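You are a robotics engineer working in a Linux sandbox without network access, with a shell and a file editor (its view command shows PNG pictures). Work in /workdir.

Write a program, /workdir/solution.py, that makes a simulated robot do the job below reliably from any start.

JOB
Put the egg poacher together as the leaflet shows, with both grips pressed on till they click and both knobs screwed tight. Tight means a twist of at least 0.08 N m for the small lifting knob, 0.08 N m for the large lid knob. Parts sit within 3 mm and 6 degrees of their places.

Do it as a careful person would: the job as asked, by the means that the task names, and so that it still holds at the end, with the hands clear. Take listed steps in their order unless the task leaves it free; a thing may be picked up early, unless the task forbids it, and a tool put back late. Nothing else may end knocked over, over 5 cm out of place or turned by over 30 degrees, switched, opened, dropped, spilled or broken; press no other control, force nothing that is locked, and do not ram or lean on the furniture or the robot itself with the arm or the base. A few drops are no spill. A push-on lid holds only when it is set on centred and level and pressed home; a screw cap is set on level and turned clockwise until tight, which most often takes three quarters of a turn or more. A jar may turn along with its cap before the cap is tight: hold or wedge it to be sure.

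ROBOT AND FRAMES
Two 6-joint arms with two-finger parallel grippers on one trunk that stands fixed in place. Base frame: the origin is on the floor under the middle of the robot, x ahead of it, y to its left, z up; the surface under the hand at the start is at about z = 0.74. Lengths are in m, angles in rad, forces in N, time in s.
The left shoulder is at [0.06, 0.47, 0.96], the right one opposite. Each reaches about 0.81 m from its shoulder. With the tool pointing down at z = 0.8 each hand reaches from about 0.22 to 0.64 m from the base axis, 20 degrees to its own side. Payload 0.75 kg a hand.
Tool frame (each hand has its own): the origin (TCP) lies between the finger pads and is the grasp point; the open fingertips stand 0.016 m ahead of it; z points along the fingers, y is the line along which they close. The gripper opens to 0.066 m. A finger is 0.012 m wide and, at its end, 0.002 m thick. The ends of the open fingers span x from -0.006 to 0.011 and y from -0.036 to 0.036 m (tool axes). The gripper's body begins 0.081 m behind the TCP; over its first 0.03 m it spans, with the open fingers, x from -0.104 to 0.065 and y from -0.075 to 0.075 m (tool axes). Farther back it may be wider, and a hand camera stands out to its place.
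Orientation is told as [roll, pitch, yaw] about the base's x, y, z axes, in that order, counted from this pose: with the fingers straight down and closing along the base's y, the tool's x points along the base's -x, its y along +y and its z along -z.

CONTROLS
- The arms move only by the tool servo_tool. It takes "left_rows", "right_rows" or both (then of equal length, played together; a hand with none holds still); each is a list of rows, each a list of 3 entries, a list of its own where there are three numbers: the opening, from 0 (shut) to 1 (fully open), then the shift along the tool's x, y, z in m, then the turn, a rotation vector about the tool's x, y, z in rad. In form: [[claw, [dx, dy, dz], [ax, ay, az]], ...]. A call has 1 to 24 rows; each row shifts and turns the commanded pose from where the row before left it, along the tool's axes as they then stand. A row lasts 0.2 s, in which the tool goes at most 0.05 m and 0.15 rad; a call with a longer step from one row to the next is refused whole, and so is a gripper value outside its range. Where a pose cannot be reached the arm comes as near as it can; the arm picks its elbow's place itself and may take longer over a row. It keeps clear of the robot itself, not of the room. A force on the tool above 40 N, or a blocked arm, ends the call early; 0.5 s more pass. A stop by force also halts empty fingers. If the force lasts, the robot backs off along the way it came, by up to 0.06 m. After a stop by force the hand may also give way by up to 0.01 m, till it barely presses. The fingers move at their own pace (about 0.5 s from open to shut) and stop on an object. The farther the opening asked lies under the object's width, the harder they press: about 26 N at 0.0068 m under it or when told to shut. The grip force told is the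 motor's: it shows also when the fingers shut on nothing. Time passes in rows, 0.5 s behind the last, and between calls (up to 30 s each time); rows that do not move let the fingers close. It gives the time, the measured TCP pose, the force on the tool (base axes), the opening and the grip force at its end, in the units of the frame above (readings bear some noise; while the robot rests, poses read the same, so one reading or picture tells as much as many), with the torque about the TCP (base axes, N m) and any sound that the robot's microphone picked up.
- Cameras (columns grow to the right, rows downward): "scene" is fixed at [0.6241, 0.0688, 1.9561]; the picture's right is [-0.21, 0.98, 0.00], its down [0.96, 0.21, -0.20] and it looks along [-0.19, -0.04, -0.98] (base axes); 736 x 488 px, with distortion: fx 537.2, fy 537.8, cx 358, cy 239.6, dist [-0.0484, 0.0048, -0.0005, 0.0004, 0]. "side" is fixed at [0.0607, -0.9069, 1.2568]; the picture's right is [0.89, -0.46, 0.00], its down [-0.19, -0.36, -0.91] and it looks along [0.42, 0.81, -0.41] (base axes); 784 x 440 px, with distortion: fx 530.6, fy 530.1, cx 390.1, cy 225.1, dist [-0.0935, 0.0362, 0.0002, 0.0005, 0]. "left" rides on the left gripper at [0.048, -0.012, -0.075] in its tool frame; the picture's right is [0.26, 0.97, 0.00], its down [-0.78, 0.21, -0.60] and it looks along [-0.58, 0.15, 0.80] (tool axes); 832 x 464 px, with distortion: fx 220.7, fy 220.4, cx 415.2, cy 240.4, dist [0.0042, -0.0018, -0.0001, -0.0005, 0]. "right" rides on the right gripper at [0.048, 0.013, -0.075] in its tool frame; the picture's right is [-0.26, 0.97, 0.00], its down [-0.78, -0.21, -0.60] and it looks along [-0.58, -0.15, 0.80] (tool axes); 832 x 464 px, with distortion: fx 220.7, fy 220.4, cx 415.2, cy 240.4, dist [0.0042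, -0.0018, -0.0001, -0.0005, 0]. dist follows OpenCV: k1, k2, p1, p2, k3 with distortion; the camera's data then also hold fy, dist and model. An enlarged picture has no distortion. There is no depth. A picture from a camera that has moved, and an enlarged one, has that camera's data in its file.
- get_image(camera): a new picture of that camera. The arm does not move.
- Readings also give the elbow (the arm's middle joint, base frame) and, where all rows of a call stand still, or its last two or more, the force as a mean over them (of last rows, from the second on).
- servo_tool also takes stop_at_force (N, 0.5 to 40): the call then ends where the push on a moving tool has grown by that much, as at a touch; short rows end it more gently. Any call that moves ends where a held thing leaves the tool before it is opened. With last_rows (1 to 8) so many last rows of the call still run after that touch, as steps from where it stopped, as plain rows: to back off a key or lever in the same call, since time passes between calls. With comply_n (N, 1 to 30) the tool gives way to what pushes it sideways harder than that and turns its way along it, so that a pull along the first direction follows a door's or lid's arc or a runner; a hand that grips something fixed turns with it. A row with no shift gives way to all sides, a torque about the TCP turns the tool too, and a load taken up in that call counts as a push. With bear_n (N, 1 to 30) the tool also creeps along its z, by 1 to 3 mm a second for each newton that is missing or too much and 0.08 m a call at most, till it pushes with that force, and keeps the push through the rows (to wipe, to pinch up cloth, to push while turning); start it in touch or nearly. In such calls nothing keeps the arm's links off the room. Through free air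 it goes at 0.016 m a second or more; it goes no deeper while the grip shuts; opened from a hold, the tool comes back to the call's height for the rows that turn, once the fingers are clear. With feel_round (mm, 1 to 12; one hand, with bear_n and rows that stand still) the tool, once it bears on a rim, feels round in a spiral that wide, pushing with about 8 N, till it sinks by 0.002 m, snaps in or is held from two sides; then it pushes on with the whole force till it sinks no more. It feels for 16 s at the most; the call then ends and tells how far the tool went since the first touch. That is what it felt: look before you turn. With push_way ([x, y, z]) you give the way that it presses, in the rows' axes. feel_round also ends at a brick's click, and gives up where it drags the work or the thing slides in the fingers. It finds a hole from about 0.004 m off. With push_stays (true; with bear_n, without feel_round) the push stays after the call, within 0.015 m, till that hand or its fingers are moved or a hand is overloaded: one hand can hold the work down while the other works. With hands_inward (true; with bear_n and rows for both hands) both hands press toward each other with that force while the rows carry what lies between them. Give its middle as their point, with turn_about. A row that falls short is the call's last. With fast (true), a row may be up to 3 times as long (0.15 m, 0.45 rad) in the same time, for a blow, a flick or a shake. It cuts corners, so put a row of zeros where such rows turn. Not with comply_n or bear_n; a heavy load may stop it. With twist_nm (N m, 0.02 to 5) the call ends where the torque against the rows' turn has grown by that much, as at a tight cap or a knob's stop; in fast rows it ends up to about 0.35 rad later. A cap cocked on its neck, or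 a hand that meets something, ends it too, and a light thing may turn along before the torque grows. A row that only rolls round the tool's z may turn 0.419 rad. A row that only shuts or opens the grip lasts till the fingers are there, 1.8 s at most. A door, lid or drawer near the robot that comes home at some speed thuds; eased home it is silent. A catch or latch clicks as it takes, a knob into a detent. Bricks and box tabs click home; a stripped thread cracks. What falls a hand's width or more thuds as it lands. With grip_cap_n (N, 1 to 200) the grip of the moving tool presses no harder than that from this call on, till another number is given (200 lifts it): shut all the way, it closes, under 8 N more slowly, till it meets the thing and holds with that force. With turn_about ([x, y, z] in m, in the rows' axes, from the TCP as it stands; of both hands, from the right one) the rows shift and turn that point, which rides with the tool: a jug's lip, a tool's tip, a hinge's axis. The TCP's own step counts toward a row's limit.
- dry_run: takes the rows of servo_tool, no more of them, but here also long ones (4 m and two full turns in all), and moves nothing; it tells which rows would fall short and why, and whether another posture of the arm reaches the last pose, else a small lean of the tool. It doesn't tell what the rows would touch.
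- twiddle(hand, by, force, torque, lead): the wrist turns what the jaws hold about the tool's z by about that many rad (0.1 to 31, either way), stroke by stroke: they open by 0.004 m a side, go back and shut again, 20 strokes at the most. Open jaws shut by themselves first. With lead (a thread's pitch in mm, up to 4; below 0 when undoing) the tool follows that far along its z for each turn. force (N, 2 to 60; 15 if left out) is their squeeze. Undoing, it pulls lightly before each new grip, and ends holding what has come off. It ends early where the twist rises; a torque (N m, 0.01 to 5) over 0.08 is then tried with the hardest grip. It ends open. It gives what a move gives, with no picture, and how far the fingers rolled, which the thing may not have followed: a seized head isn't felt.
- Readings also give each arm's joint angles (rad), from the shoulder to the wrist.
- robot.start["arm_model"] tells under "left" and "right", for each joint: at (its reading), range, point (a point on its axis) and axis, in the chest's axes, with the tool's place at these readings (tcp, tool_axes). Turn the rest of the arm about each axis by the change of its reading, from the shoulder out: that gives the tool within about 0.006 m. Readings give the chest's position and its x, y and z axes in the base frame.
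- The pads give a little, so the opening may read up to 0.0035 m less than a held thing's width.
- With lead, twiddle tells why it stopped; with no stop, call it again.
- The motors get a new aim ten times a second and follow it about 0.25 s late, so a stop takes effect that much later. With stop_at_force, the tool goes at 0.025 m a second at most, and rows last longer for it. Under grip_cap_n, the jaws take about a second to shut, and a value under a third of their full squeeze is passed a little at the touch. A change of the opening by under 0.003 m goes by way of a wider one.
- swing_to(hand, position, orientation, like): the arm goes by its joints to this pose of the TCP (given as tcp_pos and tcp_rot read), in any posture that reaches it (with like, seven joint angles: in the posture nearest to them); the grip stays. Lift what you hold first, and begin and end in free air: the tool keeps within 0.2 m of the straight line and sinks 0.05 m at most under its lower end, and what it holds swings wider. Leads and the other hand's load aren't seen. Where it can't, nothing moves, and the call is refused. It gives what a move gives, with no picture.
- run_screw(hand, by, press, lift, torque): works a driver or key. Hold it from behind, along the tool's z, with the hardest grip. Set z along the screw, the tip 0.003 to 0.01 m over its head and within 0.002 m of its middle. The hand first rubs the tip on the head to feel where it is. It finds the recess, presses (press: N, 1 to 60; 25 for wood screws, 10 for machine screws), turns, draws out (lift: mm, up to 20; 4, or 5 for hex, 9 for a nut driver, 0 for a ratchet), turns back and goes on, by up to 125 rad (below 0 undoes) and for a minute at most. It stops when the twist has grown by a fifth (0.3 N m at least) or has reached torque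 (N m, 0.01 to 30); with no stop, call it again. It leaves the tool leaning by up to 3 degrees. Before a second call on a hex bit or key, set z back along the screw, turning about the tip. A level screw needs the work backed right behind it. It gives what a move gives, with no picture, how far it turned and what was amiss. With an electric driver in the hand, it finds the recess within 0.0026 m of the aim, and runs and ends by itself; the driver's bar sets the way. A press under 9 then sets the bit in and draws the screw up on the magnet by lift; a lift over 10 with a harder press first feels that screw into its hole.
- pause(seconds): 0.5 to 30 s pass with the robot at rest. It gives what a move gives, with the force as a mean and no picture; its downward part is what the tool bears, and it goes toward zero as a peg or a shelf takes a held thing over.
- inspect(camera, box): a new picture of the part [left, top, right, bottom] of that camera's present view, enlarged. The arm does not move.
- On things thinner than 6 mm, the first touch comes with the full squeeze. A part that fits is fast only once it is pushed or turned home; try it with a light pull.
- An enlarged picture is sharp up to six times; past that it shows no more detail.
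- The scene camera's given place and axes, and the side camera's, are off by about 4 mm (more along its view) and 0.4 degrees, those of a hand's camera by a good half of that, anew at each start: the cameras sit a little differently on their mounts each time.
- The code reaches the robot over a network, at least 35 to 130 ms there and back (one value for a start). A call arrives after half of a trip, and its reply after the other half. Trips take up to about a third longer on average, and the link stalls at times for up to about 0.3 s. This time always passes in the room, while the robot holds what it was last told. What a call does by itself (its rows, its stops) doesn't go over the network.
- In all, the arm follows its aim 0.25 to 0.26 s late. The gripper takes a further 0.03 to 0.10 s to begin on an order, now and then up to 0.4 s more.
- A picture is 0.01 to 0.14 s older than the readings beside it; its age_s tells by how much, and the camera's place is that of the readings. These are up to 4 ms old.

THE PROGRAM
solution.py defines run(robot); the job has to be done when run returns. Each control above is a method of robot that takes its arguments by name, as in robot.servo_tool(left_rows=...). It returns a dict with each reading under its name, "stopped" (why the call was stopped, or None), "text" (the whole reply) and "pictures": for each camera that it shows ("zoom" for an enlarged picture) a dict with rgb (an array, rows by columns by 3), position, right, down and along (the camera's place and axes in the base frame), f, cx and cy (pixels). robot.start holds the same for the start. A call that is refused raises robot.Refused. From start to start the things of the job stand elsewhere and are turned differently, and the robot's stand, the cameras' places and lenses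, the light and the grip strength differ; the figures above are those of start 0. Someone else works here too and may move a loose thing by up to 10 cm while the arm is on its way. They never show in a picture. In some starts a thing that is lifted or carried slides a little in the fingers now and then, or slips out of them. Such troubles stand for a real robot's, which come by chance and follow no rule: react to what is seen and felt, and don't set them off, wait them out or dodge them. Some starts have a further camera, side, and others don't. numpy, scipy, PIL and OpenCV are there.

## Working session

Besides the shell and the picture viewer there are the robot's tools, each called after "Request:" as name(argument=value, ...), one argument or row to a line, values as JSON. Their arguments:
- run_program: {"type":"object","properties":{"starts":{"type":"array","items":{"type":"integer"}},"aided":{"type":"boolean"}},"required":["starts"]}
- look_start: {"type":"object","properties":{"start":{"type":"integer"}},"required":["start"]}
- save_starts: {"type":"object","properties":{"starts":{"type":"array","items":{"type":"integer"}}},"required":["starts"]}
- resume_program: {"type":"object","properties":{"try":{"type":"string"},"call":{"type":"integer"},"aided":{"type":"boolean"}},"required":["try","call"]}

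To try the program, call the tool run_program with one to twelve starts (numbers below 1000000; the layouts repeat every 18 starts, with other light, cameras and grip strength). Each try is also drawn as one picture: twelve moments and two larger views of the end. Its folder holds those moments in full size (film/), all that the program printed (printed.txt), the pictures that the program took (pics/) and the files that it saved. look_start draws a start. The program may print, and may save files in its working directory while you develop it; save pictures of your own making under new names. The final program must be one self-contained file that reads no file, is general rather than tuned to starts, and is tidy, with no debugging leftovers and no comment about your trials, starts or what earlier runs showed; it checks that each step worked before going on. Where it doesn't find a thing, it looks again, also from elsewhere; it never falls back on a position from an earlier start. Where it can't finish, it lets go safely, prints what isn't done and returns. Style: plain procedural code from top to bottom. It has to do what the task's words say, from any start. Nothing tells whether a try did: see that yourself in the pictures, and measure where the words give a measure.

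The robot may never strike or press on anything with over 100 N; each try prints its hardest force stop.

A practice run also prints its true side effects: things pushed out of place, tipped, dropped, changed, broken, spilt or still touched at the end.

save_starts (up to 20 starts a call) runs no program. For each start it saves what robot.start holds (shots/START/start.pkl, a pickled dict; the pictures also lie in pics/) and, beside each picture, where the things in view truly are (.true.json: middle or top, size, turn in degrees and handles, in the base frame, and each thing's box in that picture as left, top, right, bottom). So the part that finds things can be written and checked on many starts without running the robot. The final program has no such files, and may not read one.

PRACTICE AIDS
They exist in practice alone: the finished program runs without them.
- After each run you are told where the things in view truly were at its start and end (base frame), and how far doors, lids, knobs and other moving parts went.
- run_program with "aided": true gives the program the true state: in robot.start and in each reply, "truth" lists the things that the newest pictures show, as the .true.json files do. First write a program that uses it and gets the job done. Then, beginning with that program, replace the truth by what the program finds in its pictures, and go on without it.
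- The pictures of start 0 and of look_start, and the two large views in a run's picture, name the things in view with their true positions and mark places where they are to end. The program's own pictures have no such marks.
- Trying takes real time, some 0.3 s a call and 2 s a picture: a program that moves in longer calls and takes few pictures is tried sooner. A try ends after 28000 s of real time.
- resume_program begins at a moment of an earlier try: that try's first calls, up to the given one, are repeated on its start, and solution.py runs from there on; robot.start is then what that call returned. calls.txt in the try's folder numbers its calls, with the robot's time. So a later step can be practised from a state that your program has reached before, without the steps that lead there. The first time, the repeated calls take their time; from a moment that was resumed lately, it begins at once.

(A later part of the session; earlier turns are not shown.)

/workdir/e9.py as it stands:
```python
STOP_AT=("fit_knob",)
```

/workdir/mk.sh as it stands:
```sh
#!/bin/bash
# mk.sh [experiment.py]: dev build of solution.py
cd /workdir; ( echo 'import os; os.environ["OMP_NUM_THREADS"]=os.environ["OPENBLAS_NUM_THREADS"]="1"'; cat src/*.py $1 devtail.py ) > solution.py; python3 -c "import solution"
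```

```bash
cd /workdir && cat src/f_motion.py src/g_plan.py
```

```text
# ---------------------------------------------------------------- moving

STIFFNESS = np.array([43.0, 265.0, 227.0, 40.0, 37.0, 10.4])
FULL_REACH = 0.59
ROW_SHIFT, ROW_TURN = 0.049, 0.148
TRAVEL_Z = 0.925
ROOM_WIDTH = 0.6
LOOKOUTS = [(0.1, 0.2, 1.08), (0.28, 0.42, 1.08), (0.1, 0.2, 1.0)]

drive = {}


def start_drive(robot):
    """Keeps for each hand its aim and opening, which way its joints last turned and how they hang off their aim."""
    drive.update(robot=robot, heard="")
    for hand in HANDS:
        drive[hand] = {"aim": read_pose(robot.start, hand), "opening": FULL_OPENING, "way": np.zeros(6),
                       "hang": np.zeros(6), "touching": False}


def tool_pose(place, yaw=0.0, lean=(0.0, 0.0)):
    return frame(place, turn([*lean, 0]) @ turn_z(yaw) @ TOOL_DOWN)


def tool_numbers(hand, pose):
    """Place, yaw and lean of a tool pose; the yaw is counted so that the wrist never passes its stop."""
    axis = np.cross(UP, -pose[:3, 2])
    lean = unit(axis) * np.arctan2(length(axis), -pose[2, 2])
    joints = solve_arm(hand, pose)
    near = joints[0] - joints[5] - joints[3] * np.cos(joints[4])
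    return np.r_[pose[:3, 3], near + wrapped(heading(turn(-lean) @ pose[:3, :3] @ TOOL_DOWN) - near), lean[:2]]


def straight_path(hand, start, end, step):
    a, b = tool_numbers(hand, start), tool_numbers(hand, end)
    count = int(max(length((b - a)[:3]) / step, length((b - a)[3:]) / 0.13)) + 1
    return [tool_pose(c[:3], c[3], c[4:]) for c in np.linspace(a, b, count + 1)[1:]]


def within_reach(hand, pose):
    wrist = wrist_offset(hand, pose)
    excess = length(wrist[:2]) - np.sqrt(FULL_REACH ** 2 - wrist[2] ** 2)
    return shifted(pose, -max(excess, 0) * unit(wrist * [1, 1, 0]))


def play(hand, aims, opening=None, **options):
    """Sets the opening, if one is given, and then sends the hand's aim through these poses."""
    state, still = drive[hand], [[0.0] * 3, [0.0] * 3]
    rows = [] if opening is None else [still]
    state["opening"] = state["opening"] if opening is None else min(opening, FULL_OPENING)
    for aim in aims:
        change = gap(state["aim"], aim)
        count = int(max(length(change[:3]) / ROW_SHIFT, length(change[3:]) / ROW_TURN)) + 1
        for _ in range(count):
            rows.append((change.reshape(2, 3) / count @ state["aim"][:3, :3]).tolist())
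            state["aim"] = nudged(state["aim"], change / count)
    rows = [[float(state["opening"] / FULL_OPENING), *row] for row in rows + [still]]
    for first in range(0, len(rows), 24):
        reply = drive["robot"].servo_tool(**options, **{hand + "_rows": rows[first:first + 24]})
        take_reading(reply)
        drive["heard"] += "".join(line for line in reply["text"].splitlines() if "heard" in line)
        if reply["stopped"]:
            state.update(aim=read_pose(reply, hand), way=np.zeros(6), touching=True)
            if "torque grew" not in reply["stopped"]:
                raise Mishap(reply["stopped"])
            break
    return reply


def joint_lags(hand, joints):
    """How far each joint trails its aim under the arm's weight, and how much farther by friction while it turns."""
    load = abs(joint_loads(hand, joints)[1])
    return np.array([0, -1.7, 0.9, 0, -0.5, 0]) * load * DEG, np.array([0.2, 0.1 + 0.72 * load, 0.28, 0.06, 0.04, 0.1]) * DEG


def follow(hand, track, push=None, **options):
    """Leads the joints along a track, aiming past it by what weight, friction and a downward push (N) take up."""
    state, joints, aims = drive[hand], belief["joints"][hand], []
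    if not state["touching"]:
        sag, friction = joint_lags(hand, joints)
        state["hang"] = wrapped(solve_arm(hand, state["aim"]) - joints) - sag - friction * state["way"]
    for before, after in zip([joints] + track, track):
        state["way"] = np.clip(state["way"] + (after - before) / (0.04 * DEG), -1, 1)
        sag, friction = joint_lags(hand, after)
        give = arm_jacobian(hand, after)[2] * (push or 0) / STIFFNESS
        aims.append(arm_chain(hand, after + state["hang"] + sag + friction * state["way"] - give)[2])
    state["touching"] = push is not None
    return play(hand, aims, **options)


def joint_change(hand, goal, point):
    """How to turn the joints to reach the goal, best at this point of the world.

    The three big joints stick, so the wrist does the work wherever they would have to turn back only a little.
    """
    joints = belief["joints"][hand]
    change = joints_for(hand, goal) - joints
    stuck = (change * drive[hand]["way"] <= 0) & (np.abs(change) < [0.2 * DEG, 0.12 * DEG, 0.8 * DEG, 0, 0, 0])
    slope = np.diag([1, 1, 0.7, 0.04, 0.04, 0.04]) @ lever(point - goal[:3, 3]) @ arm_jacobian(hand, joints + change)
    change[~stuck] += np.linalg.lstsq(np.r_[slope[:, ~stuck], 0.02 * np.eye(6)[:, ~stuck]],
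                                      np.r_[slope[:, stuck] @ change[stuck], np.zeros(6)], rcond=None)[0]
    return change * ~stuck


def go(hand, goal, step=0.03, point=None, **options):
    joints = belief["joints"][hand]
    end = joints + joint_change(hand, goal, goal[:3, 3] if point is None else point)
    path = straight_path(hand, arm_chain(hand, joints)[2], arm_chain(hand, end)[2], step)
    return follow(hand, [solve_arm(hand, pose) for pose in path], **options)


def settle(hand, goal, tolerance, point=None):
    """Goes to the goal and corrects until the point, which rides with the hand, is within the tolerance."""
    point = goal[:3, 3] if point is None else point
    for _ in range(6):
        miss, change = carry(pose_of(hand) @ inverse(goal), point) - point, gap(pose_of(hand), goal)
        if length(miss * [1, 1, 0.7]) < tolerance and length(change[3:]) < 1.5 * DEG or push_felt(hand) > 12:
            break
        go(hand, goal if length(miss) > 4 * MM else nudged(pose_of(hand), 0.7 * change), 0.012, point)


def off_walls(pose):
    if "board" not in known():
        return pose
    sides = carry(pose, hand_solids(FULL_OPENING)["corners"])[..., 1] - place_of("board")[1]
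    return shifted(pose, [0, min(ROOM_WIDTH - sides.max(), 0) + max(-ROOM_WIDTH - sides.min(), 0), 0])


def travel(hand, goal, height=TRAVEL_Z, **options):
    """Rises till the tool is at this height, crosses over and comes down to the goal."""
    start, goal = pose_of(hand), within_reach(hand, goal)
    first, second = (within_reach(hand, shifted(pose, max(height - pose[2, 3], 0) * UP)) for pose in (start, goal))
    rise, cross, sink = (straight_path(hand, a, b, 0.035) if length(gap(a, b)) > 0.1 * MM else []
                         for a, b in ((start, first), (first, second), (second, goal)))
    return follow(hand, [joints_for(hand, pose) for pose in [*rise, *map(off_walls, cross), *sink]], **options)


def park(hand, place=(0.2, 0.3, 1.02)):
    place = np.array(place) * [1, SIDE[hand], 1]
    x, y, _ = place - SHOULDER[hand]
    if length(place_of(hand) - place) > 0.03:
        travel(hand, tool_pose(place, np.arctan2(y, x)), 0.96)


def grip_width(hand):
    return belief["reading"][hand + "_grip_width"]


def push_felt(hand):
    return belief["reading"][hand + "_force"][2]


def look(camera, box=None):
    if box is None:
        return make_shot(camera, drive["robot"].get_image(camera=camera)["pictures"][camera])
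    return make_shot(camera, drive["robot"].inspect(camera=camera, box=[int(b) for b in box])["pictures"]["zoom"])


# ---------------------------------------------------------------- choosing a hand and a hold

FINGERTIP = np.array([3.4, 0, 15.5]) * MM
EASY, USABLE = 4, 40
LID_DOME = lathe([(115, 21), (90, 33), (60, 42), (30, 47), (10, 48)])

# Where the fingers hold each kind of part (mm): how far out along its x, how high their ends are, how wide it is.
HOLDS = {"grip": (0, 6, 26), "lying grip": (0, 10, 22), "cup": (31, 34, 3.7), "plate": (0, 5, 19.6),
         "lid": (0, 50.5, 21.6), "small knob": (0, 12, 26), "large knob": (0, 12.5, 40)}


def surface_points(lathes, blocks, spacing=5 * MM):
    points = []
    for part in lathes:
        for radius, height in part["points"]:
            angles = np.linspace(0, 2 * np.pi, int(2 * np.pi * radius / spacing) + 2)
            points.append(part["at"] + np.c_[radius * np.cos(angles), radius * np.sin(angles), height + 0 * angles])
    for part in blocks:
        corners = part["corners"] + 0.8 * part["rounding"] * BLOCK_SIGNS
        points += [np.linspace(corners[a], corners[b], int(length(corners[a] - corners[b]) / spacing) + 2)
                   for a, b, _, _ in BLOCK_EDGES]
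    return np.concatenate(points)


SURFACES = {kind: surface_points([*form["lathes"]] + [LID_DOME] * (kind == "lid"), form["blocks"])
            for kind, form in SHAPES.items()}


def sheet_points(corner, first, second):
    steps = [np.linspace(0, side, int(length(np.array(side)) / 0.018) + 2) for side in (first, second)]
    return (corner + steps[0][:, None] + steps[1]).reshape(-1, 3)


def obstacles(*skipped):
    """Points on the parts, the robot's stand, the leaflet behind the board and what may stand beside the table."""
    x, y, _ = place_of("board")
    room = [sheet_points([0.18, -0.6, 0.835], [-0.1, 0, 0], [0, 1.2, 0]),
            sheet_points([x + 0.19, y - 0.3, TABLE_Z], [0.1, 0, 0.25], [0, 0.6, 0])]
    room += [sheet_points([0.1, y + side * ROOM_WIDTH, TABLE_Z], [0.65, 0, 0], [0, 0, 0.3]) for side in (-1, 1)]
    return np.concatenate(room + [carry(pose_of(name), SURFACES[KIND[name]]) for name in known() if name not in skipped])


def floor_under(points, skipped=None):
    """The height of the table or board under each point, or of the pan's floor, the plate or the lid."""
    spots = np.abs(carry(inverse(pose_of("board")), points))
    floor = np.where(np.all(spots[..., :2] < SURFACES["board"].max(0)[:2], -1), BOARD_Z, TABLE_Z)
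    for name, rim, middle in (("pan", 3 * MM, 3 * MM), ("plate", 3 * MM, 3 * MM), ("lid", 0.023, 0.048)):
        if name == skipped:
            break
        if name in known() and belief["holder"][name] not in HANDS:
            out = length((points - place_of(name))[..., :2]) / 0.113
            floor = np.maximum(floor, (out < 1) * (place_of(name)[2] + middle + (rim - middle) * out ** 2))
    return floor


def clearance(pose, width, points):
    """How far the fingers, and how far the rest of a hand at this pose, stay from the points and the floor."""
    points, solids = carry(inverse(pose), points), hand_solids(width)
    points = points[np.abs(points + 0.1 * UP).max(1) < 0.13]
    corners = carry(pose, solids["corners"])
    room = np.minimum((solids["normals"] @ points.T - solids["offsets"][..., None]).max(1).min(1, initial=1),
                      np.min(corners[..., 2] - floor_under(corners), 1))
    return room[solids["tracked"]].min(), room[~solids["tracked"]].min()


def strain(hand, pose):
    """How awkward a pose is for the arm: 0 is easy, and 1 is as far as it should go."""
    joints, wrist = solve_arm(hand, pose) - belief["value"][hand][:6], wrist_offset(hand, pose)
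    stop = np.minimum(joints - JOINT_LOW, JOINT_HIGH - joints).min()
    return max(0, (length(wrist) - 0.53) / 0.055, 1.3 - stop / (30 * DEG), 1.6 - joints[4] / (20 * DEG),
               (0.22 - length(wrist[:2])) / 0.1, abs(joints[3]) / (40 * DEG) - 1.5)


def backed(pose, distance):
    """The tool's pose drawn back as nearly straight up as its fingers allow."""
    return shifted(pose, distance * unit(UP - pose[2, 1] * pose[:3, 1]))


def pose_cost(hand, pose, width, points, hover):
    """How bad it is to come down to this pose from the hover height; below 1 is good."""
    if length(wrist_offset(hand, pose)) > FULL_REACH:
        return np.inf
    worst = max(strain(hand, pose), strain(hand, backed(pose, hover)) - 0.15)
    if worst > 1.15:
        return np.inf
    tips, body = clearance(pose, width, points)
    tight = max(0, 1.3 - tips / (3 * MM), 1.3 - body / (14 * MM))
    return worst ** 2 + tight ** 2 + 60 * max(worst - 1, tight - 1, 0)


def posture(name):
    """The part's entry in HOLDS: a grip that lies on its side is held across its height."""
    if belief["holder"][name] in HANDS:
        lying = abs(belief["value"][name][1, 2]) > 0.7
    else:
        lying = abs(pose_of(name)[2, 0]) > 0.7
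    return "lying grip" if lying and name in GRIPS else KIND[name]


def width_of(name):
    return HOLDS[posture(name)][2] * MM


def hold_pose(kind, yaw, pitch):
    """The tool's pose in the frame of a part that it holds; with a positive pitch it leans to its camera's side."""
    out, height, _ = np.array(HOLDS[kind]) * MM
    axes = turn_z(yaw) @ TOOL_DOWN @ turn([0, -pitch, 0])
    return frame([out, 0, height + 5 * MM * abs(np.sin(pitch))] - axes @ FINGERTIP, axes)


def hold_choices(name):
    """Each hand and hold in which the part can be moved now, with what that hold costs by itself."""
    if belief["holder"][name] in HANDS:
        return [(belief["holder"][name], inverse(belief["value"][name]), 0)]
    kind, stand = posture(name), frame()
    if kind == "lying grip":
        up = np.sign(pose_of(name)[2, 0])
        stand = frame([-13 * MM * up, 0, 11 * MM], turn([0, up * np.pi / 2, 0]))
    yaws = (-90, 90) if name in GRIPS + CUPS else range(0, 360, 15)
    return [(hand, stand @ hold_pose(kind, yaw * DEG, pitch * DEG), (pitch / 60) ** 2)
            for hand in HANDS for yaw in yaws for pitch in range(-30, 60, 5)]


def hold_costs(name, holds, poses, spare):
    """The cost of each hold (columns) with the part at each pose (rows) and the fingers opened by spare."""
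    points, width, costs = obstacles(name), width_of(name) + spare, {}

    def cost(hand, pose):
        key = (hand, *np.round(pose[:3].ravel(), 3))
        if key not in costs:
            costs[key] = pose_cost(hand, pose, width, points, 0.04)
        return costs[key]

    return np.array([[cost(hand, pose @ hold) + own for hand, hold, own in holds] for pose in poses])


def usable_holds(name):
    """The holds in which the part can be taken from where it is, with what that costs."""
    holds = hold_choices(name)
    if belief["holder"][name] in HANDS:
        return holds
    costs = hold_costs(name, holds, [pose_of(name)], 8 * MM)[0]
    return [(hand, hold, cost) for (hand, hold, _), cost in zip(holds, costs) if cost < USABLE]


def plan_move(name, goals, biases=0):
    """The best way to bring a part to one of several poses: its cost, the hand, the hold and that pose's index."""
    holds = usable_holds(name)
    if not holds:
        return np.inf, None, None, None
    costs = hold_costs(name, holds, goals, 4 * MM)
    index, choice = np.unravel_index(np.argmin(costs + np.reshape(biases, (-1, 1))), costs.shape)
    return costs[index, choice], *holds[choice][:2], index


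def free_spots(name):
    """Places on the board with room for the part, the roomiest first."""
    others = np.concatenate([carry(pose_of(other), SURFACES[KIND[other]]) for other in THINGS[1:] if other != name])
    spots, chosen = carry(pose_of("board"), grid(np.linspace(-0.11, 0.07, 7), np.linspace(-0.36, 0.36, 25), 0.012)), []
    rooms = length((spots[:, None] - others)[..., :2]).min(1) - SHAPES[KIND[name]]["radius"]
    for index in np.argsort(-rooms):
        if floor_under(spots[index]) <= BOARD_Z and all(length(spots[index] - spot) > 0.07 for spot in chosen):
            chosen += [spots[index]] * int(rooms[index] > 5 * MM or not chosen)
    return chosen[:8]


def plan_rest(name, seats=()):
    """The best way to stand a part upright on the board, where it can be taken on to one of the seats.

    Returns its cost, the hand, the hold and the pose in which to let go.
    """
    rest = frame()
    if posture(name) == "lying grip":
        # Let go past its balance, it falls onto its slot.
        rest = frame(axes=turn([0, -np.sign(pose_of(name)[2, 0]) * 40 * DEG, 0]))
        rest[2, 3] = 3 * MM - carry(rest, SURFACES["grip"])[:, 2].min()
    goals = [frame(spot, turn_z(yaw * DEG)) @ rest for spot in free_spots(name) for yaw in range(0, 360, 30)]
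    onward = 0
    if len(seats) and belief["holder"][name] not in HANDS:
        holds = hold_choices(name)
        costs = hold_costs(name, holds, seats, 4 * MM).min(0)
        holds = [(*holds[index][:2], costs[index]) for index in np.argsort(costs)[:12]]
        onward = hold_costs(name, holds, goals, 8 * MM).min(1).clip(max=USABLE)
    cost, hand, hold, index = plan_move(name, goals, onward)
    return cost, hand, hold, goals[index or 0]


def plan_view(name, way):
    """The best hand and tool pose for a look at a part from this direction, and the cost."""
    points, marks, plans = obstacles(), carry(pose_of(name), SURFACES[KIND[name]][::7]), []
    for hand, yaw, lean in itertools.product(HANDS, np.radians(range(0, 360, 20)), (0, 0.5)):
        mount = belief["value"][hand + " camera"]
        axes = turn_z(yaw) @ TOOL_DOWN @ turn([0, -lean, 0])
        pose = frame(marks.mean(0) + 0.19 * unit(way) - axes @ mount[:3, 3], axes)
        seen = carry(inverse(pose @ mount), marks)
        unseen = np.any(np.abs(seen[:, :2]) > seen[:, 2:] * [1.3, 0.85], 1) | shape_hides(
            fingers(FULL_OPENING), mount[:3, 3], carry(inverse(pose), marks), 3 * MM)
        plans.append((pose_cost(hand, pose, FULL_OPENING, points, 0) + 8 * unseen.mean()
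                      + 0.1 * length(solve_arm(hand, pose) - belief["joints"][hand]), hand, pose))
    return min(plans, key=lambda plan: plan[0])


def plan_strokes(name):
    """The longest stroke that turns a mounted knob: the hand, its pitch, and its yaw at the start and at the end."""
    points, width, centre, plans = obstacles(name), width_of(name) + 14 * MM, frame(place_of(name)), []
    for hand, pitch in itertools.product(HANDS, np.radians(range(15, 60, 5))):
        toward = place_of(name) - SHOULDER[hand]
        yaws = np.arctan2(toward[1], toward[0]) + np.radians(range(75, -76, -5))
        free = [pose_cost(hand, centre @ hold_pose(name, yaw, pitch), width, points, 0) < 1.1 for yaw in yaws]
        for good, group in itertools.groupby(zip(free, yaws), lambda pair: pair[0]):
            span = [yaw for _, yaw in group]
            plans += [(span[0] - span[-1] - 0.9 * pitch, hand, pitch, span[0], span[-1])] * int(good and len(span) > 6)
    if not plans:
        raise Mishap(f"no hand can turn the {name}")
    return max(plans)[1:]
```

```bash
cd /workdir && cat src/h_find.py src/i_hands.py
```

```text
# ---------------------------------------------------------------- finding the parts

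GOOD_FIT = 0.88
YAWS = {"board": np.arange(-6, 6.1, 0.5), "pan": range(-90, 90, 2), "plate": range(-30, 30, 2), "lid": range(1),
        "grip": range(-90, 90, 5), "cup": range(0, 360, 5), "small knob": range(1), "large knob": range(1)}

# How each kind of part may lie when it has fallen over: its spin about its own axis and its tilt (degrees).
FALLEN = {"grip": [(0, 90)]}


def placings(shot, kind, poses, span, step, taken=()):
    """Slides a part's outline over the picture around each pose; returns where each fits best, the best first."""
    form, camera, found = SHAPES[kind], pose_of(shot["camera"]), []
    shifts = grid(*2 * [np.arange(-span, span + step / 2, step)])
    reach = max(0.6 * step * shot["focal"][0] / length(poses[0][:3, 3] - camera[:3, 3]), 1)
    maps = near_edge_maps(shot, reach)
    for pose in poses:
        view = inverse(camera) @ pose
        eye, middle = inverse(view)[:3, 3], carry(view, form["middle"])
        lines = shape_lines(form, eye, min(form["radius"] / 7, 0.017))
        shown = ~shape_hides(form, eye, lines[0] + 0.4 * MM * lines[2])
        points, ways, outs, outline = (part[shown] for part in lines)
        pixels, along, out = (project(shot, carry(view, points + MM * way)) for way in (0, ways, outs))
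        normals = unit((along - pixels)[:, ::-1] * [1, -1])
        normals *= np.sign(np.sum(normals * (out - pixels), 1))[:, None]
        moves = project(shot, middle + shifts @ camera[:3, :3]) - project(shot, middle)
        scores = np.sum(line_scores(shot, maps, pixels + moves[:, None], normals, form["tint"], outline, reach) - 0.2, 1)
        for place in taken:
            scores[length((pose[:3, 3] + shifts - place)[:, :2]) < 0.7 * form["radius"]] = 0
        found.append((scores.max(), shifted(pose, shifts[scores.argmax()])))
    return [pose for _, pose in sorted(found, key=lambda pair: -pair[0])]


def spun(kind, pose, skip):
    """The pose turned about the part's middle in all ways that make it look different."""
    middle = frame(SHAPES[kind]["middle"])
    axis, yaws = (pose[:3, 2], YAWS[kind]) if tilt(pose) < TIPPED else (UP, range(0, 360, 5))
    return [nudged(pose @ middle, np.r_[0, 0, 0, yaw * DEG * axis]) @ inverse(middle) for yaw in yaws[::skip]]


def candidates(overview, kind, taken):
    """Poses where a part may be, the likeliest first."""
    size, found = SHAPES[kind]["radius"], []
    tiles = grid(np.arange(0.27, 0.75, 0.12), np.arange(-0.6, 0.61, 0.12), TABLE_Z if kind == "board" else BOARD_Z)
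    poses = [pose for tile in tiles if abs(tile[1]) < 0.66 - size
             for pose in spun(kind, frame(tile), {"board": 1, "pan": 45, "plate": 8, "grip": 4}.get(kind, 99))]
    for pose in placings(overview, kind, poses, 0.06, 5 * MM, taken):
        if len(found) < 5 and all(length(pose[:3, 3] - other[:3, 3]) > 0.03 for other in found):
            found.append(pose)
    return found


def close_up(overview, kind, pose):
    """An enlarged picture of a part, from the camera that took the overview."""
    middle = carry(inverse(pose_of(overview["camera"])) @ pose, SHAPES[kind]["middle"])
    height = (2 * SHAPES[kind]["radius"] + 0.03) * overview["focal"][1] / middle[2]
    size = np.clip(height / overview["size"][1], 1 / 6, 1) * overview["size"]
    corner = np.clip(project(overview, middle) - size / 2, 0, overview["size"] - size)
    return look(overview["camera"].split()[0], np.r_[corner, corner + size]) if kind != "board" else overview


def footing(name, pose):
    """How far a part has to sink to rest on what is under it, how uneven that is, and how far that may tilt it."""
    points = carry(pose, SURFACES[KIND[name]])
    foot = points[points[:, 2] < points[:, 2].min() + 5 * MM + 0.2 * SHAPES[KIND[name]]["radius"]]
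    spots = np.r_[[foot.mean(0)], foot + 3 * MM * unit(foot - foot.mean(0))]
    floors = [TABLE_Z] if name == "board" else floor_under(spots, name)
    step = min(np.ptp(floors), 0.02)
    return foot[:, 2].min() - (floors[0] + np.mean(floors)) / 2, step, 0.6 * step / SHAPES[KIND[name]]["radius"]


def believe_seen(camera, name, pose, lean, depth):
    """Believes in a part where a camera shows it, but for its lean and its distance from that camera."""
    seen, slack = inverse(pose_of(camera)) @ pose, max(1.5 * MM, SHAPES[KIND[name]]["radius"] / 100)
    believe(name, seen, np.zeros(6), camera)
    belief["cov"][SLOT[name], SLOT[name]][:3, :3] += np.outer(*2 * [depth * unit(seen[:3, 3])])
    hand_over(name, None, [slack, slack, slack, lean, lean, 3 * DEG])


def match(shot, name, guess):
    """Tries the ways in which a part may lie near the guess; returns the best fit and its pose."""
    kind, before, best = KIND[name], snapshot(), (0, guess)
    middle = SHAPES[kind]["middle"]
    for spin, tip in [(0, 0)] + FALLEN.get(kind, []):
        axes = turn_z(heading(guess)) @ turn([0, -tip * DEG, 0]) @ turn_z(spin * DEG)
        pose = frame(carry(guess, middle) - axes @ middle, axes)
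        for skip, span, step in ((3, 15 * MM, 2.5 * MM), (1, 1.2 * MM, 0.6 * MM)):
            pose = placings(shot, kind, spun(kind, pose, skip), span, step)[0]
            believe_seen(shot["camera"], name, pose, footing(name, pose)[2] + DEG, 0.012)
            fit, pose = fit_lines(shot, [name]).get(name, 0), pose_of(name)
            recall(before)
        if fit > best[0] and shot["lines"][name]["share"] > 0.2:
            best = fit, pose
        if fit > GOOD_FIT + 0.1 * (kind == "grip"):
            break
    return best


def find(overview, name, others):
    """Looks closely at the likely places of a part, and keeps the one that fits best. Returns whether one fits."""
    kind, size, best, found = KIND[name], SHAPES[KIND[name]]["radius"], 0.6, None
    taken = [place_of(other) for other in others if 0.7 < SHAPES[KIND[other]]["radius"] / size < 1.45]
    for guess in candidates(overview, kind, taken):
        fit, pose = match(close_up(overview, kind, guess), name, guess)
        if fit > best and all(length((pose[:3, 3] - place)[:2]) > 0.02 for place in taken):
            best, found = fit, pose
        if best > 0.78:
            break
    if found is not None:
        sink, step, lean = footing(name, found)
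        believe_seen("scene", name, found, lean / 2 + DEG, 0.1)
        slope = locate(name)[1]
        filter_update(slope[2:3], np.array([-sink]), [MM + step / 2])
        if step == 0 and tilt(found) < 4 * DEG:
            floor = found[2, 3] - footing(name, level(found))[0]
            filter_update(slope[2:5], np.r_[floor - place_of(name)[2], np.cross(found[:3, 2], UP)[:2]],
                          [0.3 * MM, 0.1 * DEG, 0.1 * DEG])
    dbg("find", name, "%.2f" % best, None if found is None else (np.round(place_of(name) / MM), round(heading(found) / DEG), round(tilt(found) / DEG)))
    return found is not None


def still_there(overview, name):
    before = snapshot()
    fit = fit_lines(close_up(overview, KIND[name], pose_of(name)), [name]).get(name, 0)
    recall(before)
    return fit > 0.72


def survey():
    """Finds, with the arms out of the way, all loose parts that are not where they were last seen."""
    missing = [name for name in THINGS if not belief["holder"].get(name) and name not in known(["board"])]
    for place in LOOKOUTS:
        for hand in HANDS:
            park(hand, place)
        overview = look("scene")
        for name in known(missing):
            doubt(name, LOOSE)
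        missing = [name for name in missing if name not in known() or not still_there(overview, name)]
        for name in list(missing):
            if find(overview, name, [other for other in known() if other not in missing]):
                missing.remove(name)
            elif name == "board":
                break
        if not missing:
            return
    raise Mishap("cannot see the " + ", ".join(missing))


def slot_faces(shot, name):
    """For each long face of a grip that a picture shows well: its outward normal, and how clearly a slot is in it."""
    pose, middle, faces = pose_of(name), SHAPES["grip"]["middle"], []
    eye = carry(inverse(pose), place_of(shot["camera"]))
    for out in np.array([(13, 0, 0), (-13, 0, 0), (0, 0, 11), (0, 0, -11)]) * MM:
        facing = unit(out) @ unit((eye - middle - out) * [1, 0, 1])
        if facing > 0.3:
            line = {"points": middle + out + grid([0], np.linspace(-0.016, 0.016, 17)),
                    "ways": np.tile([0, 1, 0], (17, 1)), "outs": np.tile(unit(out), (17, 1))}
            draw_lines(shot, {name: line})
            across = np.abs(line["across"][:, :3] @ pose[:3, :3] @ np.cross(unit(out), [0, 1, 0])).mean()
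            clear = edge_profiles(shot, line, max(3.5 * MM * across, 1))[2].max(1)
            faces.append((pose[:3, :3] @ unit(out), np.median(clear * inside(shot, line["pixels"]))))
    return faces


# ---------------------------------------------------------------- taking parts and putting them down

def nearby(hand):
    return [name for name in known(THINGS[1:]) if length((place_of(name) - place_of(hand))[:2]) < 0.28] + [hand]


def glance(hand, *expected):
    """Fits all that is near to a picture from the hand, in which the expected parts must not be missing."""
    fits = observe(look(hand), nearby(hand))
    for name in expected:
        if fits.get(name, 1) < 0.42:
            raise Mishap(f"the {name} is not where it should be")
    return fits


def examine(hand, name):
    """Looks at a loose part from the hand, allowing that it may lie in another way. Returns the picture."""
    shot = look(hand)
    doubt(name, LOOSE)
    fit = observe(shot, nearby(hand)).get(name, 0)
    if fit < GOOD_FIT:
        better, pose = match(shot, name, pose_of(name))
        dbg("  match", name, "%.2f" % better, gap(pose_of(name), pose) / UN)
        if better > max(fit + 0.07, 0.7):
            believe_seen(shot["camera"], name, pose, 3 * DEG, 4 * MM)
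            fit = fit_lines(shot, [name]).get(name, 0)
    if fit < POOR_FIT:
        hand_over(name, None, LOOSE)
        raise Mishap(f"the {name} is not where it was")
    return shot


def held_by(hand):
    return [name for name in known() if belief["holder"][name] == hand]


def holds(hand, name):
    return -3.6 * MM < grip_width(hand) - width_of(name) < 2 * MM and grip_width(hand) > 1.5 * MM


def take(hand, name, hold):
    """Picks the part up in this hold and lifts it a little."""
    planned = pose_of(name)
    park(OTHER[hand])
    travel(hand, backed(planned @ hold, 0.06), opening=opening_at(name, planned @ hold))
    for height in (0.024, 0.02):
        examine(hand, name)
        change = gap(planned, pose_of(name))
        if length(change[:3]) > 0.015 or length(change[3:]) > 15 * DEG:
            raise Mishap(f"the {name} lies otherwise than planned")
        settle(hand, backed(pose_of(name) @ hold, height), 5 * MM)
    settle(hand, pose_of(name) @ hold, 1.3 * MM)
    hand_over(name, hand, HANDLED)
    play(hand, [], opening=0)
    if holds(hand, name):
        go(hand, shifted(pose_of(hand), 0.02 * UP), 0.01)
    if not holds(hand, name):
        raise Mishap(f"the fingers missed the {name}")
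    check_load(hand, name)


def check_load(hand, name, *expected):
    """Sees how the part sits in the fingers now."""
    doubt(name, SLIDING)
    glance(hand, name, *expected)


def opening_at(name, pose):
    """An opening that frees the part and keeps the fingers off its neighbours."""
    points = obstacles(name)
    roomy = [spare for spare in (16 * MM, 11 * MM) if clearance(pose, width_of(name) + spare, points)[0] > 1.9 * MM]
    return width_of(name) + max(roomy, default=7 * MM)


def withdraw(hand):
    go(hand, within_reach(hand, backed(pose_of(hand), 0.045)), 0.012)


def jostled(base):
    """Allows for the base, and what it stands on, having been pushed a little."""
    while base:
        doubt(base, LOOSE)
        base = belief["holder"][base]


def deliver(hand, name, hold, base, seat, heights, pushes):
    """Brings the part to a seat on its base (or with none, to a pose in the world) and lets go of it.

    It is lined up at each of the heights (mm) but the last, and pushed on to that one ever harder until it snaps in.
    """
    def above(height):
        part = shifted((level(pose_of(base)) if base else frame()) @ seat, height * MM * UP)
        return part @ inverse(belief["value"][name]), part[:3, 3]

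    if name not in held_by(hand):
        take(hand, name, hold)
    dbg("inhand", gap(inverse(hold), belief["value"][name]) / UN, grip_width(hand))
    travel(hand, above(heights[0] + 19)[0], 0.86 + max(hold[2, 3], 0.03))
    check_load(hand, name, base)
    go(hand, above(heights[0] + 4)[0], 0.012)
    check_load(hand, name, base)
    drive["heard"] = ""
    for height in heights[:-1]:
        goal, point = above(height)
        settle(hand, goal, 1.2 * MM if base else 3 * MM, point)
        rep("z%d" % height, hand, name, above(0)[0] @ belief["value"][name])
    goal, point = above(heights[-1])
    for push in pushes:
        if "snap" not in drive["heard"]:
            go(hand, goal, 0.003, point, push=push)
            rep("push%d" % push, hand, name, above(0)[0] @ belief["value"][name])
    jostled(base)
    opening = opening_at(name, pose_of(hand))
    hand_over(name, base, HANDLED)
    play(hand, [], opening=opening)
    withdraw(hand)


def stand_on_board(name, seats=()):
    cost, hand, hold, goal = plan_rest(name, seats)
    dbg("REST", name, hand, "cost %.1f" % cost, goal[:3, 3] / MM, heading(goal) / DEG)
    if cost > USABLE:
        raise Mishap(f"no hand can move the {name}")
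    deliver(hand, name, hold, None, goal, (10, 0), (0,))
    believe(name, level(frame([*goal[:2, 3], BOARD_Z], goal[:3, :3])), 2 * LOOSE)


def recover():
    """Frees the hands that hold nothing and finds all parts anew."""
    for hand in HANDS:
        for name in held_by(hand):
            if not holds(hand, name):
                hand_over(name, None, HANDLED)
        if not held_by(hand) and place_of(hand)[2] < TRAVEL_Z:
            play(hand, [], opening=max(drive[hand]["opening"], grip_width(hand) + 0.01 * (drive[hand]["opening"] == 0)))
            withdraw(hand)
    survey()
```

```bash
cd /workdir && cat src/j_job.py devtail.py
```

```text
# ---------------------------------------------------------------- the job

# For each kind of part: what it sits on, how far out and how high (mm), in which directions and turned by how much.
SEATS = {"grip": ("pan", 149.7, 50.5, (0, 180), (0, 180)),
         "plate": ("pan", 0, 47.3, range(0, 360, 15), (0,)),
         "small knob": ("plate", 0, 15.2, range(0, 360, 15), (0,)),
         "cup": ("plate", 76, -24.4, range(30, 360, 60), (0,)),
         "lid": ("pan", 0, 56.5, range(0, 360, 15), (0,)),
         "large knob": ("lid", 0, 60.8, range(0, 360, 15), (0,))}
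THREAD_LENGTH = 6 * MM
TIGHT_TWIST = 0.16


def free_seats(name):
    """The part's base, and the poses in its frame where the part may sit."""
    base, out, height, ways, spins = SEATS[KIND[name]]
    seats = [frame(axes=turn_z(way * DEG)) @ frame([out * MM, 0, height * MM], turn_z(spin * DEG))
             for way in ways for spin in spins]
    taken = [belief["value"][other] for other in known()
             if other != name and KIND[other] == KIND[name] and mounted(other)]
    return base, [seat for seat in seats if all(length(seat[:3, 3] - pose[:3, 3]) > 0.02 for pose in taken)]


def seat_poses(name):
    base, seats = free_seats(name)
    return [level(pose_of(base)) @ seat for seat in seats]


def mounted(name):
    return belief["holder"][name] == SEATS[KIND[name]][0]


def seat_miss(name):
    """How far a part is beside and above its nearest seat, and how far it is tilted and turned from it."""
    miss = min((gap(seat, pose_of(name)) for seat in seat_poses(name)),
               key=lambda miss: length(miss[:3]) + 0.01 * length(miss[3:]))
    return np.array([length(miss[:2]), miss[2], length(miss[3:5]), abs(miss[5])])


def set_on(name, heights, pushes, limits, biases=0):
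    """Takes a part to a seat, by way of the board if need be, and checks it against the limits of its seat_miss."""
    cost, hand, hold, index = plan_move(name, seat_poses(name), biases)
    if cost > 2 * EASY:
        stand_on_board(name, seat_poses(name))
        cost, hand, hold, index = plan_move(name, seat_poses(name), biases)
    if cost > USABLE:
        raise Mishap(f"no hand can bring the {name} to its place")
    dbg("PLAN", name, hand, "cost %.1f pitch %.0f" % (cost, np.arctan2(-hold[2, 0], -hold[2, 2]) / DEG))
    base, seats = free_seats(name)
    deliver(hand, name, hold, base, seats[index], heights, pushes)
    fit = glance(hand).get(name, 0)
    dbg("MISS", name, seat_miss(name) / UN[1:5], drive["heard"])
    if fit < POOR_FIT or np.any(np.abs(seat_miss(name)) > np.multiply(limits, [MM, MM, DEG, DEG])):
        hand_over(name, None, HANDLED)


def get_bearings():
    """Finds the parts, and learns from a few views how each arm is bent."""
    survey()
    for hand in HANDS:
        for place, yaw in (((0.32, 0.22, 1.06), 0), ((0.4, 0.3, 0.93), 0.6), ((0.42, 0.2, 0.92), -2.0)):
            travel(hand, tool_pose(np.array(place) * [1, SIDE[hand], 1], yaw * SIDE[hand]), opening=FULL_OPENING)
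            glance(hand)
        park(hand)


def find_slot(name):
    """Looks at both sides of a grip, and settles in which face its slot is."""
    faces = []
    for side in (-1, 1):
        cost, hand, pose = plan_view(name, UP + 0.7 * side * np.cross(pose_of(name)[:3, 1], UP))
        dbg("VIEW", name, hand, "cost %.1f" % cost, pose[:3, 3])
        if cost < EASY:
            park(OTHER[hand])
            travel(hand, pose, opening=FULL_OPENING)
            faces += slot_faces(close_up(examine(hand, name), "grip", pose_of(name)), name)
    dbg("FACES", [(f.round(1).tolist(), round(float(c), 2)) for f, c in faces])
    pose, middle = pose_of(name), frame(SHAPES["grip"]["middle"])

    def likelihood(roll):
        slot = -(pose[:3, :3] @ turn([0, roll, 0]))[:, 2]
        return sum(clear - 0.35 for out, clear in faces if out @ slot > 0.7) - 0.1 * slot[2] + 0.15 * np.cos(2 * roll)

    roll = max(np.radians([0, 90, 180, 270]), key=likelihood)
    belief["value"][name] = pose @ middle @ frame(axes=turn([0, roll, 0])) @ inverse(middle)


def fit_grip(name):
    if belief["holder"][name] is None:
        find_slot(name)
    if posture(name) == "lying grip":
        stand_on_board(name)
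        find_slot(name)
    if belief["holder"][name] is None and tilt(pose_of(name)) > 2 * TIPPED:
        raise Mishap(f"the slot of the {name} does not face down")
    set_on(name, (16, 7, 0), (5, 9, 13, 17, 21), (4, 2.5, 6, 6))
    if not mounted(name) or "snap" not in drive["heard"]:
        hand_over(name, None, HANDLED)
        raise Mishap(f"the {name} did not click on")


def fit_cover(name):
    """Lays the plate or the lid into the pan."""
    set_on(name, (20, 8, 0), (3,), (5, 2.5, 1.5, 180))
    if not mounted(name):
        raise Mishap(f"the {name} does not lie flat in the pan")


def stroke(name, plan, angle, shift, push, **options):
    """Grips a mounted knob, turns it clockwise while shifting it a little, and brings the open hand back.

    Returns how far the hand turned, and whether the twist stopped it.
    """
    hand, pitch, first, _ = plan

    def track(centre, start, end, shift):
        shares = np.linspace(0, 1, int(abs(end - start) / 0.135) + 3)[1:]
        return [joints_for(hand, frame(centre + share * shift) @ hold_pose(name, start + share * (end - start), pitch))
                for share in shares]

    centre = place_of(name)
    settle(hand, frame(centre) @ hold_pose(name, first, pitch), 2.5 * MM)
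    before = pose_of(hand)
    reply = follow(hand, track(centre, first, first - angle, shift), push, opening=0, **options)
    turned, gripped = -gap(before, pose_of(hand))[5], holds(hand, name)
    centre[:2] = (pose_of(hand) @ inverse(hold_pose(name, 0, pitch)))[:2, 3]
    follow(hand, track(centre, first - turned, first, 0 * UP), opening=width_of(name) + 14 * MM)
    dbg("stroke %.0f of %.0f" % (turned / DEG, angle / DEG), reply[hand + "_force"], reply[hand + "_ft_torque"], reply[hand + "_grip_width"])
    return turned, gripped and bool(reply["stopped"])


def reach_knob(name):
    """Brings the open hand that turns this knob best around it, and returns the plan for its strokes."""
    plan = hand, pitch, first, _ = plan_strokes(name)
    dbg("STROKES", hand, np.array(plan[1:]) / DEG)
    park(OTHER[hand])
    travel(hand, frame(place_of(name) + 0.03 * UP) @ hold_pose(name, first, pitch), place_of(name)[2] + 0.08,
           opening=width_of(name) + 14 * MM)
    glance(hand, name)
    settle(hand, frame(place_of(name) + 0.018 * UP) @ hold_pose(name, first, pitch), 4 * MM)
    return plan


def fit_knob(name):
    base, _, height, _, _ = SEATS[name]
    if not mounted(name):
        set_on(name, (14, 6), (4,), (3, 11, 8, 180))
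        if not mounted(name):
            raise Mishap(f"the {name} is not on its stud")
        believe(name, frame((height * MM + np.clip(seat_miss(name)[1], 0, THREAD_LENGTH)) * UP),
                [0.1 * MM, 0.1 * MM, MM, 0.1 * DEG, 0.1 * DEG, 0], base)
    plan = hand, _, first, last = reach_knob(name)
    anchor, stops = place_of("pan"), 0
    for _ in range(40):
        home = seat_miss(name)[1] < 0.8 * MM
        shift = np.clip((anchor - place_of(name)) * [1, 1, 0], -2.5 * MM, 2.5 * MM)
        _, stopped = stroke(name, plan, first - last, shift, 2 + 2 * home, **{"twist_nm": TIGHT_TWIST} if home else {})
        stops += stopped
        jostled(base)
        doubt(name, [0, 0, 0.4 * MM, 0, 0, 0])
        doubt(base, [0, 0, 0, 0, 0, 15 * DEG * home])
        if glance(hand, base).get(name, 0) < 0.42:
            hand_over(name, None, HANDLED)
            raise Mishap(f"the {name} came off its stud")
        dbg("gap %.2f" % (seat_miss(name)[1] / MM), "base", seat_miss(base) / UN[1:5], "pan", (place_of("pan") - anchor) / MM)
        if stops == 2:
            return withdraw(hand)
    raise Mishap(f"the {name} does not get tight")


def turn_cover(knob, angle):
    """Turns the plate or the lid clockwise by its knob, and leaves it in the middle of the pan."""
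    name = SEATS[knob][0]
    goal = heading(belief["value"][name]) - angle
    plan = hand, _, first, last = reach_knob(knob)
    for count in range(10):
        offset = (place_of("pan") - place_of(name)) * [1, 1, 0]
        if angle < 1.5 * DEG and length(offset) < (1.2 + count / 12) * MM:
            break
        turned, _ = stroke(knob, plan, np.clip(angle - 3 * DEG * (angle > 12 * DEG), 0, first - last), offset, 0)
        belief["value"][name] = nudged(belief["value"][name], np.r_[0, 0, 0, 0, 0, -turned])
        jostled(name)
        doubt(name, [0, 0, 0, 0, 0, 5 * DEG])
        glance(hand, name)
        angle -= turned
        if name == "plate":
            angle += wrapped(heading(belief["value"][name]) - goal - angle)
        dbg(name, "left %.1f" % (angle / DEG), seat_miss(name) / UN[1:5])
    withdraw(hand)
    glance(hand, name)


def plate_skew():
    """How far the plate has to turn clockwise for its holes to stand to the grips as in the leaflet."""
    return (heading(belief["value"]["plate"]) + 2.5 * DEG) % (60 * DEG) - 2.5 * DEG


def askew_cups():
    return [name for name in CUPS if not mounted(name) or np.any(seat_miss(name) > [2.3 * MM, 2 * MM, 3 * DEG, 3.5 * DEG])]


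def fit_cups():
    """Fills the holes that the hands reach, and turns the plate on for the others, until all sits true."""
    for _ in range(24):
        skew, loose = plate_skew(), [name for hand in HANDS for name in held_by(hand)] or askew_cups()
        if (skew > 2.5 * DEG or seat_miss("plate")[0] > 2.2 * MM) and not any(map(held_by, HANDS)):
            turn_cover("small knob", skew)
            continue
        if not loose:
            return
        # The far holes come first, since the near ones stay within reach when the plate turns.
        biases = {name: [-10 * seat[0, 3] for seat in seat_poses(name)] for name in loose}
        plans = {name: plan_move(name, seat_poses(name), biases[name]) for name in loose}
        name = min(loose, key=lambda name: plans[name][0] + 1.5 * (plans[name][1] == "right"))
        dbg("CUPS", {n: (round(p[0], 1), p[1]) for n, p in plans.items()})
        reachable = hold_costs(name, hold_choices(name), seat_poses(name), 4 * MM).min() < EASY
        if plans[name][0] > 2 * EASY and (mounted(name) or not reachable) and belief["holder"][name] not in HANDS:
            turn_cover("small knob", skew + 60 * DEG)
            continue
        set_on(name, (30, 15, 6, 1), (0,), (4, 3, 5, 20), biases[name])
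        if not mounted(name):
            raise Mishap(f"the {name} is not in its hole")
    raise Mishap("the cups do not sit true")


def centre_lid():
    if seat_miss("lid")[0] > 1.2 * MM:
        turn_cover("large knob", 10 * DEG)
    if seat_miss("lid")[0] > 2.2 * MM:
        raise Mishap("the lid is off centre")


STEPS = [("finding the parts", get_bearings),
         ("pressing on the first grip", fit_grip, "grip 1"),
         ("pressing on the second grip", fit_grip, "grip 2"),
         ("laying in the cup plate", fit_cover, "plate"),
         ("screwing on the lifting knob", fit_knob, "small knob"),
         ("setting in the cups", fit_cups),
         ("putting on the lid", fit_cover, "lid"),
         ("screwing on the lid knob", fit_knob, "large knob"),
         ("centring the lid", centre_lid)]


def persist(step, *names):
    """Does a step; after a mishap it looks at everything anew and tries again."""
    for attempts_left in reversed(range(8)):
        try:
            if attempts_left < 7:
                recover()
            return step(*names)
        except Mishap as mishap:
            dbg("MISHAP", mishap)
            if not attempts_left:
                raise
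            print(f"Trying again: {mishap}.")


def clear_hands():
    for hand in HANDS:
        try:
            for name in held_by(hand):
                stand_on_board(name)
            if drive[hand]["opening"] == 0:
                play(hand, [], opening=grip_width(hand) + 0.01)
            park(hand)
        except Mishap as mishap:
            print(f"The {hand} hand is not clear: {mishap}.")


def run(robot):
    start_belief(robot.start)
    start_drive(robot)
    for index, (_, step, *names) in enumerate(STEPS):
        try:
            persist(step, *names)
        except (Mishap, robot.Refused) as trouble:
            print(f"Stopped: {trouble}. Not done: {', '.join(entry[0] for entry in STEPS[index:])}.")
            break
    else:
        print("The poacher is put together.")
    clear_hands()


# ---- development wrapper
import pickle, time, traceback, os, copy
np.set_printoptions(precision=2, suppress=True, linewidth=200)
UN = np.repeat([MM, DEG], 3)
DEV = {"n": 0, "truth": []}
TK={'poaching pan':'pan','cup plate':'plate','poaching cup':'cup','poacher lid':'lid','pan grip':'grip','small lifting knob':'small knob','large lid knob':'large knob','long beech board':'board'}
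def dbg(*a):
    with open("dbg.txt", "a") as f: print("[%d %.0fs]" % (DEV["n"], belief["reading"]["time_s"] if belief else 0), *a, file=f)
def _pack(r):
    r = dict(r)
    if r.get("pictures"): r["pictures"] = {k: dict(p, rgb=cv2.imencode(".png", p["rgb"])[1]) for k, p in r["pictures"].items()}
    return r
class Proxy:
    def __init__(s, robot):
        s.robot, s.start, s.Refused = robot, robot.start, robot.Refused
        s.f = open("rec.pkl", "wb"); pickle.dump(("start", {}, _pack(robot.start)), s.f)
    def __getattr__(s, name):
        def call(**kw):
            DEV["n"] += 1
            r = getattr(s.robot, name)(**kw)
            pickle.dump((name, kw, _pack(r)), s.f); s.f.flush()
            extra = [x for x in r["text"].split("\n") if not x.startswith(("left_", "right_", "chest", "time", "taken", "left joints allow", "right joints allow", "stops so far", "stopped")) and "of its own" not in x]
            if extra or r["stopped"]: dbg("  >>", name, r["stopped"], extra)
            if r.get("pictures") and "truth" in r: DEV["truth"] = r["truth"]
            return r
        return call
def truth_init(truth):
    for t in truth:
        n = [n for n in THINGS if KIND[n] == TK[t['name']] and n not in belief["value"]][0]
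        R = turn_z((t['yaw']+90*('board' in t['name']))*DEG) @ turn([0, np.pi/2*(t['tilt'] == 90), 0]); loose = 0 < t['tilt'] < 80
        T = frame(np.array(t['centre']) - R @ UP*t['size'][2]/2, R)
        if t['tilt'] == 0: T[2, 3] = t['foot_top_z'][0]
        believe(n, T, [1*MM+loose*4*MM]*2+[(3 if loose else 0.3)*MM]+[(5 if loose else 0.1)*DEG]*2+[1*DEG])
def rep(tag,h,n,goal): dbg(tag,'d',np.round(gap(goal,pose_of(n))/UN,1),'F',belief['reading'][h+'_force'],belief['reading'][h+'_ft_torque'],'w',grip_width(h))
def zoomat(cam,p,size):
    robot=drive['robot']
    if cam not in DEV: DEV[cam]=robot.get_image(camera=cam)['pictures'][cam]
    pic=DEV[cam]; sh=make_shot('scene',pic); q=carry(inverse(camera_pose(pic)),p); c=project(sh,q); r=size/q[2]*sh['focal'][0]*np.array([1.5,1])
    robot.inspect(camera=cam,box=[int(x) for x in np.r_[np.maximum(c-r,0),np.minimum(c+r,sh['size'])]])
def calibrate(robot):
    start_belief(robot.start); start_drive(robot); truth_init(robot.start['truth'])
    for h in HANDS: observe(make_shot(h,robot.start['pictures'][h]),THINGS[1:]+[h])
    for h in HANDS: park(h)
    for h in HANDS:
        for p,y in(([0.4,0.3,0.92],0.6),([0.42,0.2,0.9],-2.0)):
            travel(h,tool_pose(np.array(p)*[1,SIDE[h],1],y*SIDE[h]),0.9); glance(h)
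        park(h)
def checkpoint(name):
    state = dict(belief={k: v for k, v in belief.items() if k != "reading"}, drive={k: v for k, v in drive.items() if k != "robot"})
    pickle.dump(state, open("ck_%s.pkl" % name, "wb")); dbg("CHECKPOINT", name, "call", DEV["n"])
def restore(robot, path, n=0):
    DEV["n"] = n
    state = pickle.load(open(path, "rb")); belief.update(state["belief"], reading=robot.start); start_drive(robot); d=state["drive"]; drive.update(d if "left" in d else {h: dict(drive[h], aim=d["aim"][h], opening=d["opening"][h], way=d["way"][h]) for h in HANDS}); take_reading(robot.start)
def save_overlay(shot, label):
    im = np.uint8(255*(shot['image'][:, :, ::-1]/255).clip(0, 1)**0.75).copy()
    for n, l in shot.get("lines", {}).items():
        for p, w in zip(l['pixels'], l.get('on edge', np.ones(len(l['pixels'])))):
            cv2.circle(im, tuple(np.int32(p*16)), 10, (0, 255, 0) if w > 0.25 else (255, 0, 255), -1, cv2.LINE_AA, 4)
    cv2.putText(im, label, (5, im.shape[0]-8), 0, 0.7, (0, 255, 255), 2)
    os.makedirs("ov", exist_ok=True); cv2.imwrite("ov/%03d.jpg" % DEV["n"], im, [1, 92])
_observe = observe
def observe(shot, names, *a, **k):
    before = {n: pose_of(n) for n in names}; fit = _observe(shot, names, *a, **k)
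    dbg("  obs", shot["camera"], "; ".join("%s %.2f" % (n, v) + (" d%s" % np.round(gap(before[n], pose_of(n))/UN, 1) if np.abs(gap(before[n], pose_of(n))/UN).max() > 0.8 else "") for n, v in fit.items()))
    save_overlay(shot, "%d %s" % (DEV["n"], shot["camera"]))
    return fit
_persist = persist
def persist(step, *names):
    dbg("STEP", step.__name__, *names); checkpoint("%s%s" % (step.__name__, "".join(names).replace(" ", "")))
    if step.__name__ in globals().get("STOP_AT", ()): raise Mishap("dev stop")
    return _persist(step, *names)
def resume_at(robot, run, ck, n):
    import glob
    restore(robot, glob.glob('/workdir/runs/%s/ck_%s.pkl' % (run, ck))[0], n)
    k = [i for i, e in enumerate(STEPS) if e[1].__name__ + "".join(e[2:]).replace(" ", "") == ck][0]
    try:
        for e in STEPS[k:]: persist(*e[1:])
    except Mishap as m: print(m)
    clear_hands()
_run = run
def run(robot):
    t = time.time(); c = time.process_time()
    try: _run(Proxy(robot))
    except Exception: dbg(traceback.format_exc()); print(traceback.format_exc()[-600:])
    try: dbg("FINAL", "; ".join("%s %s" % (n, np.round(seat_miss(n) / UN[1:5], 1)) for n in THINGS[2:] if mounted(n)), "skew %.1f" % (plate_skew() / DEG))
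    except Exception: pass
    dbg("END real %.0f cpu %.0f" % (time.time()-t, time.process_time()-c))
```

```bash
cd /workdir && ./mk.sh e9.py
```

```text
(no output)
```

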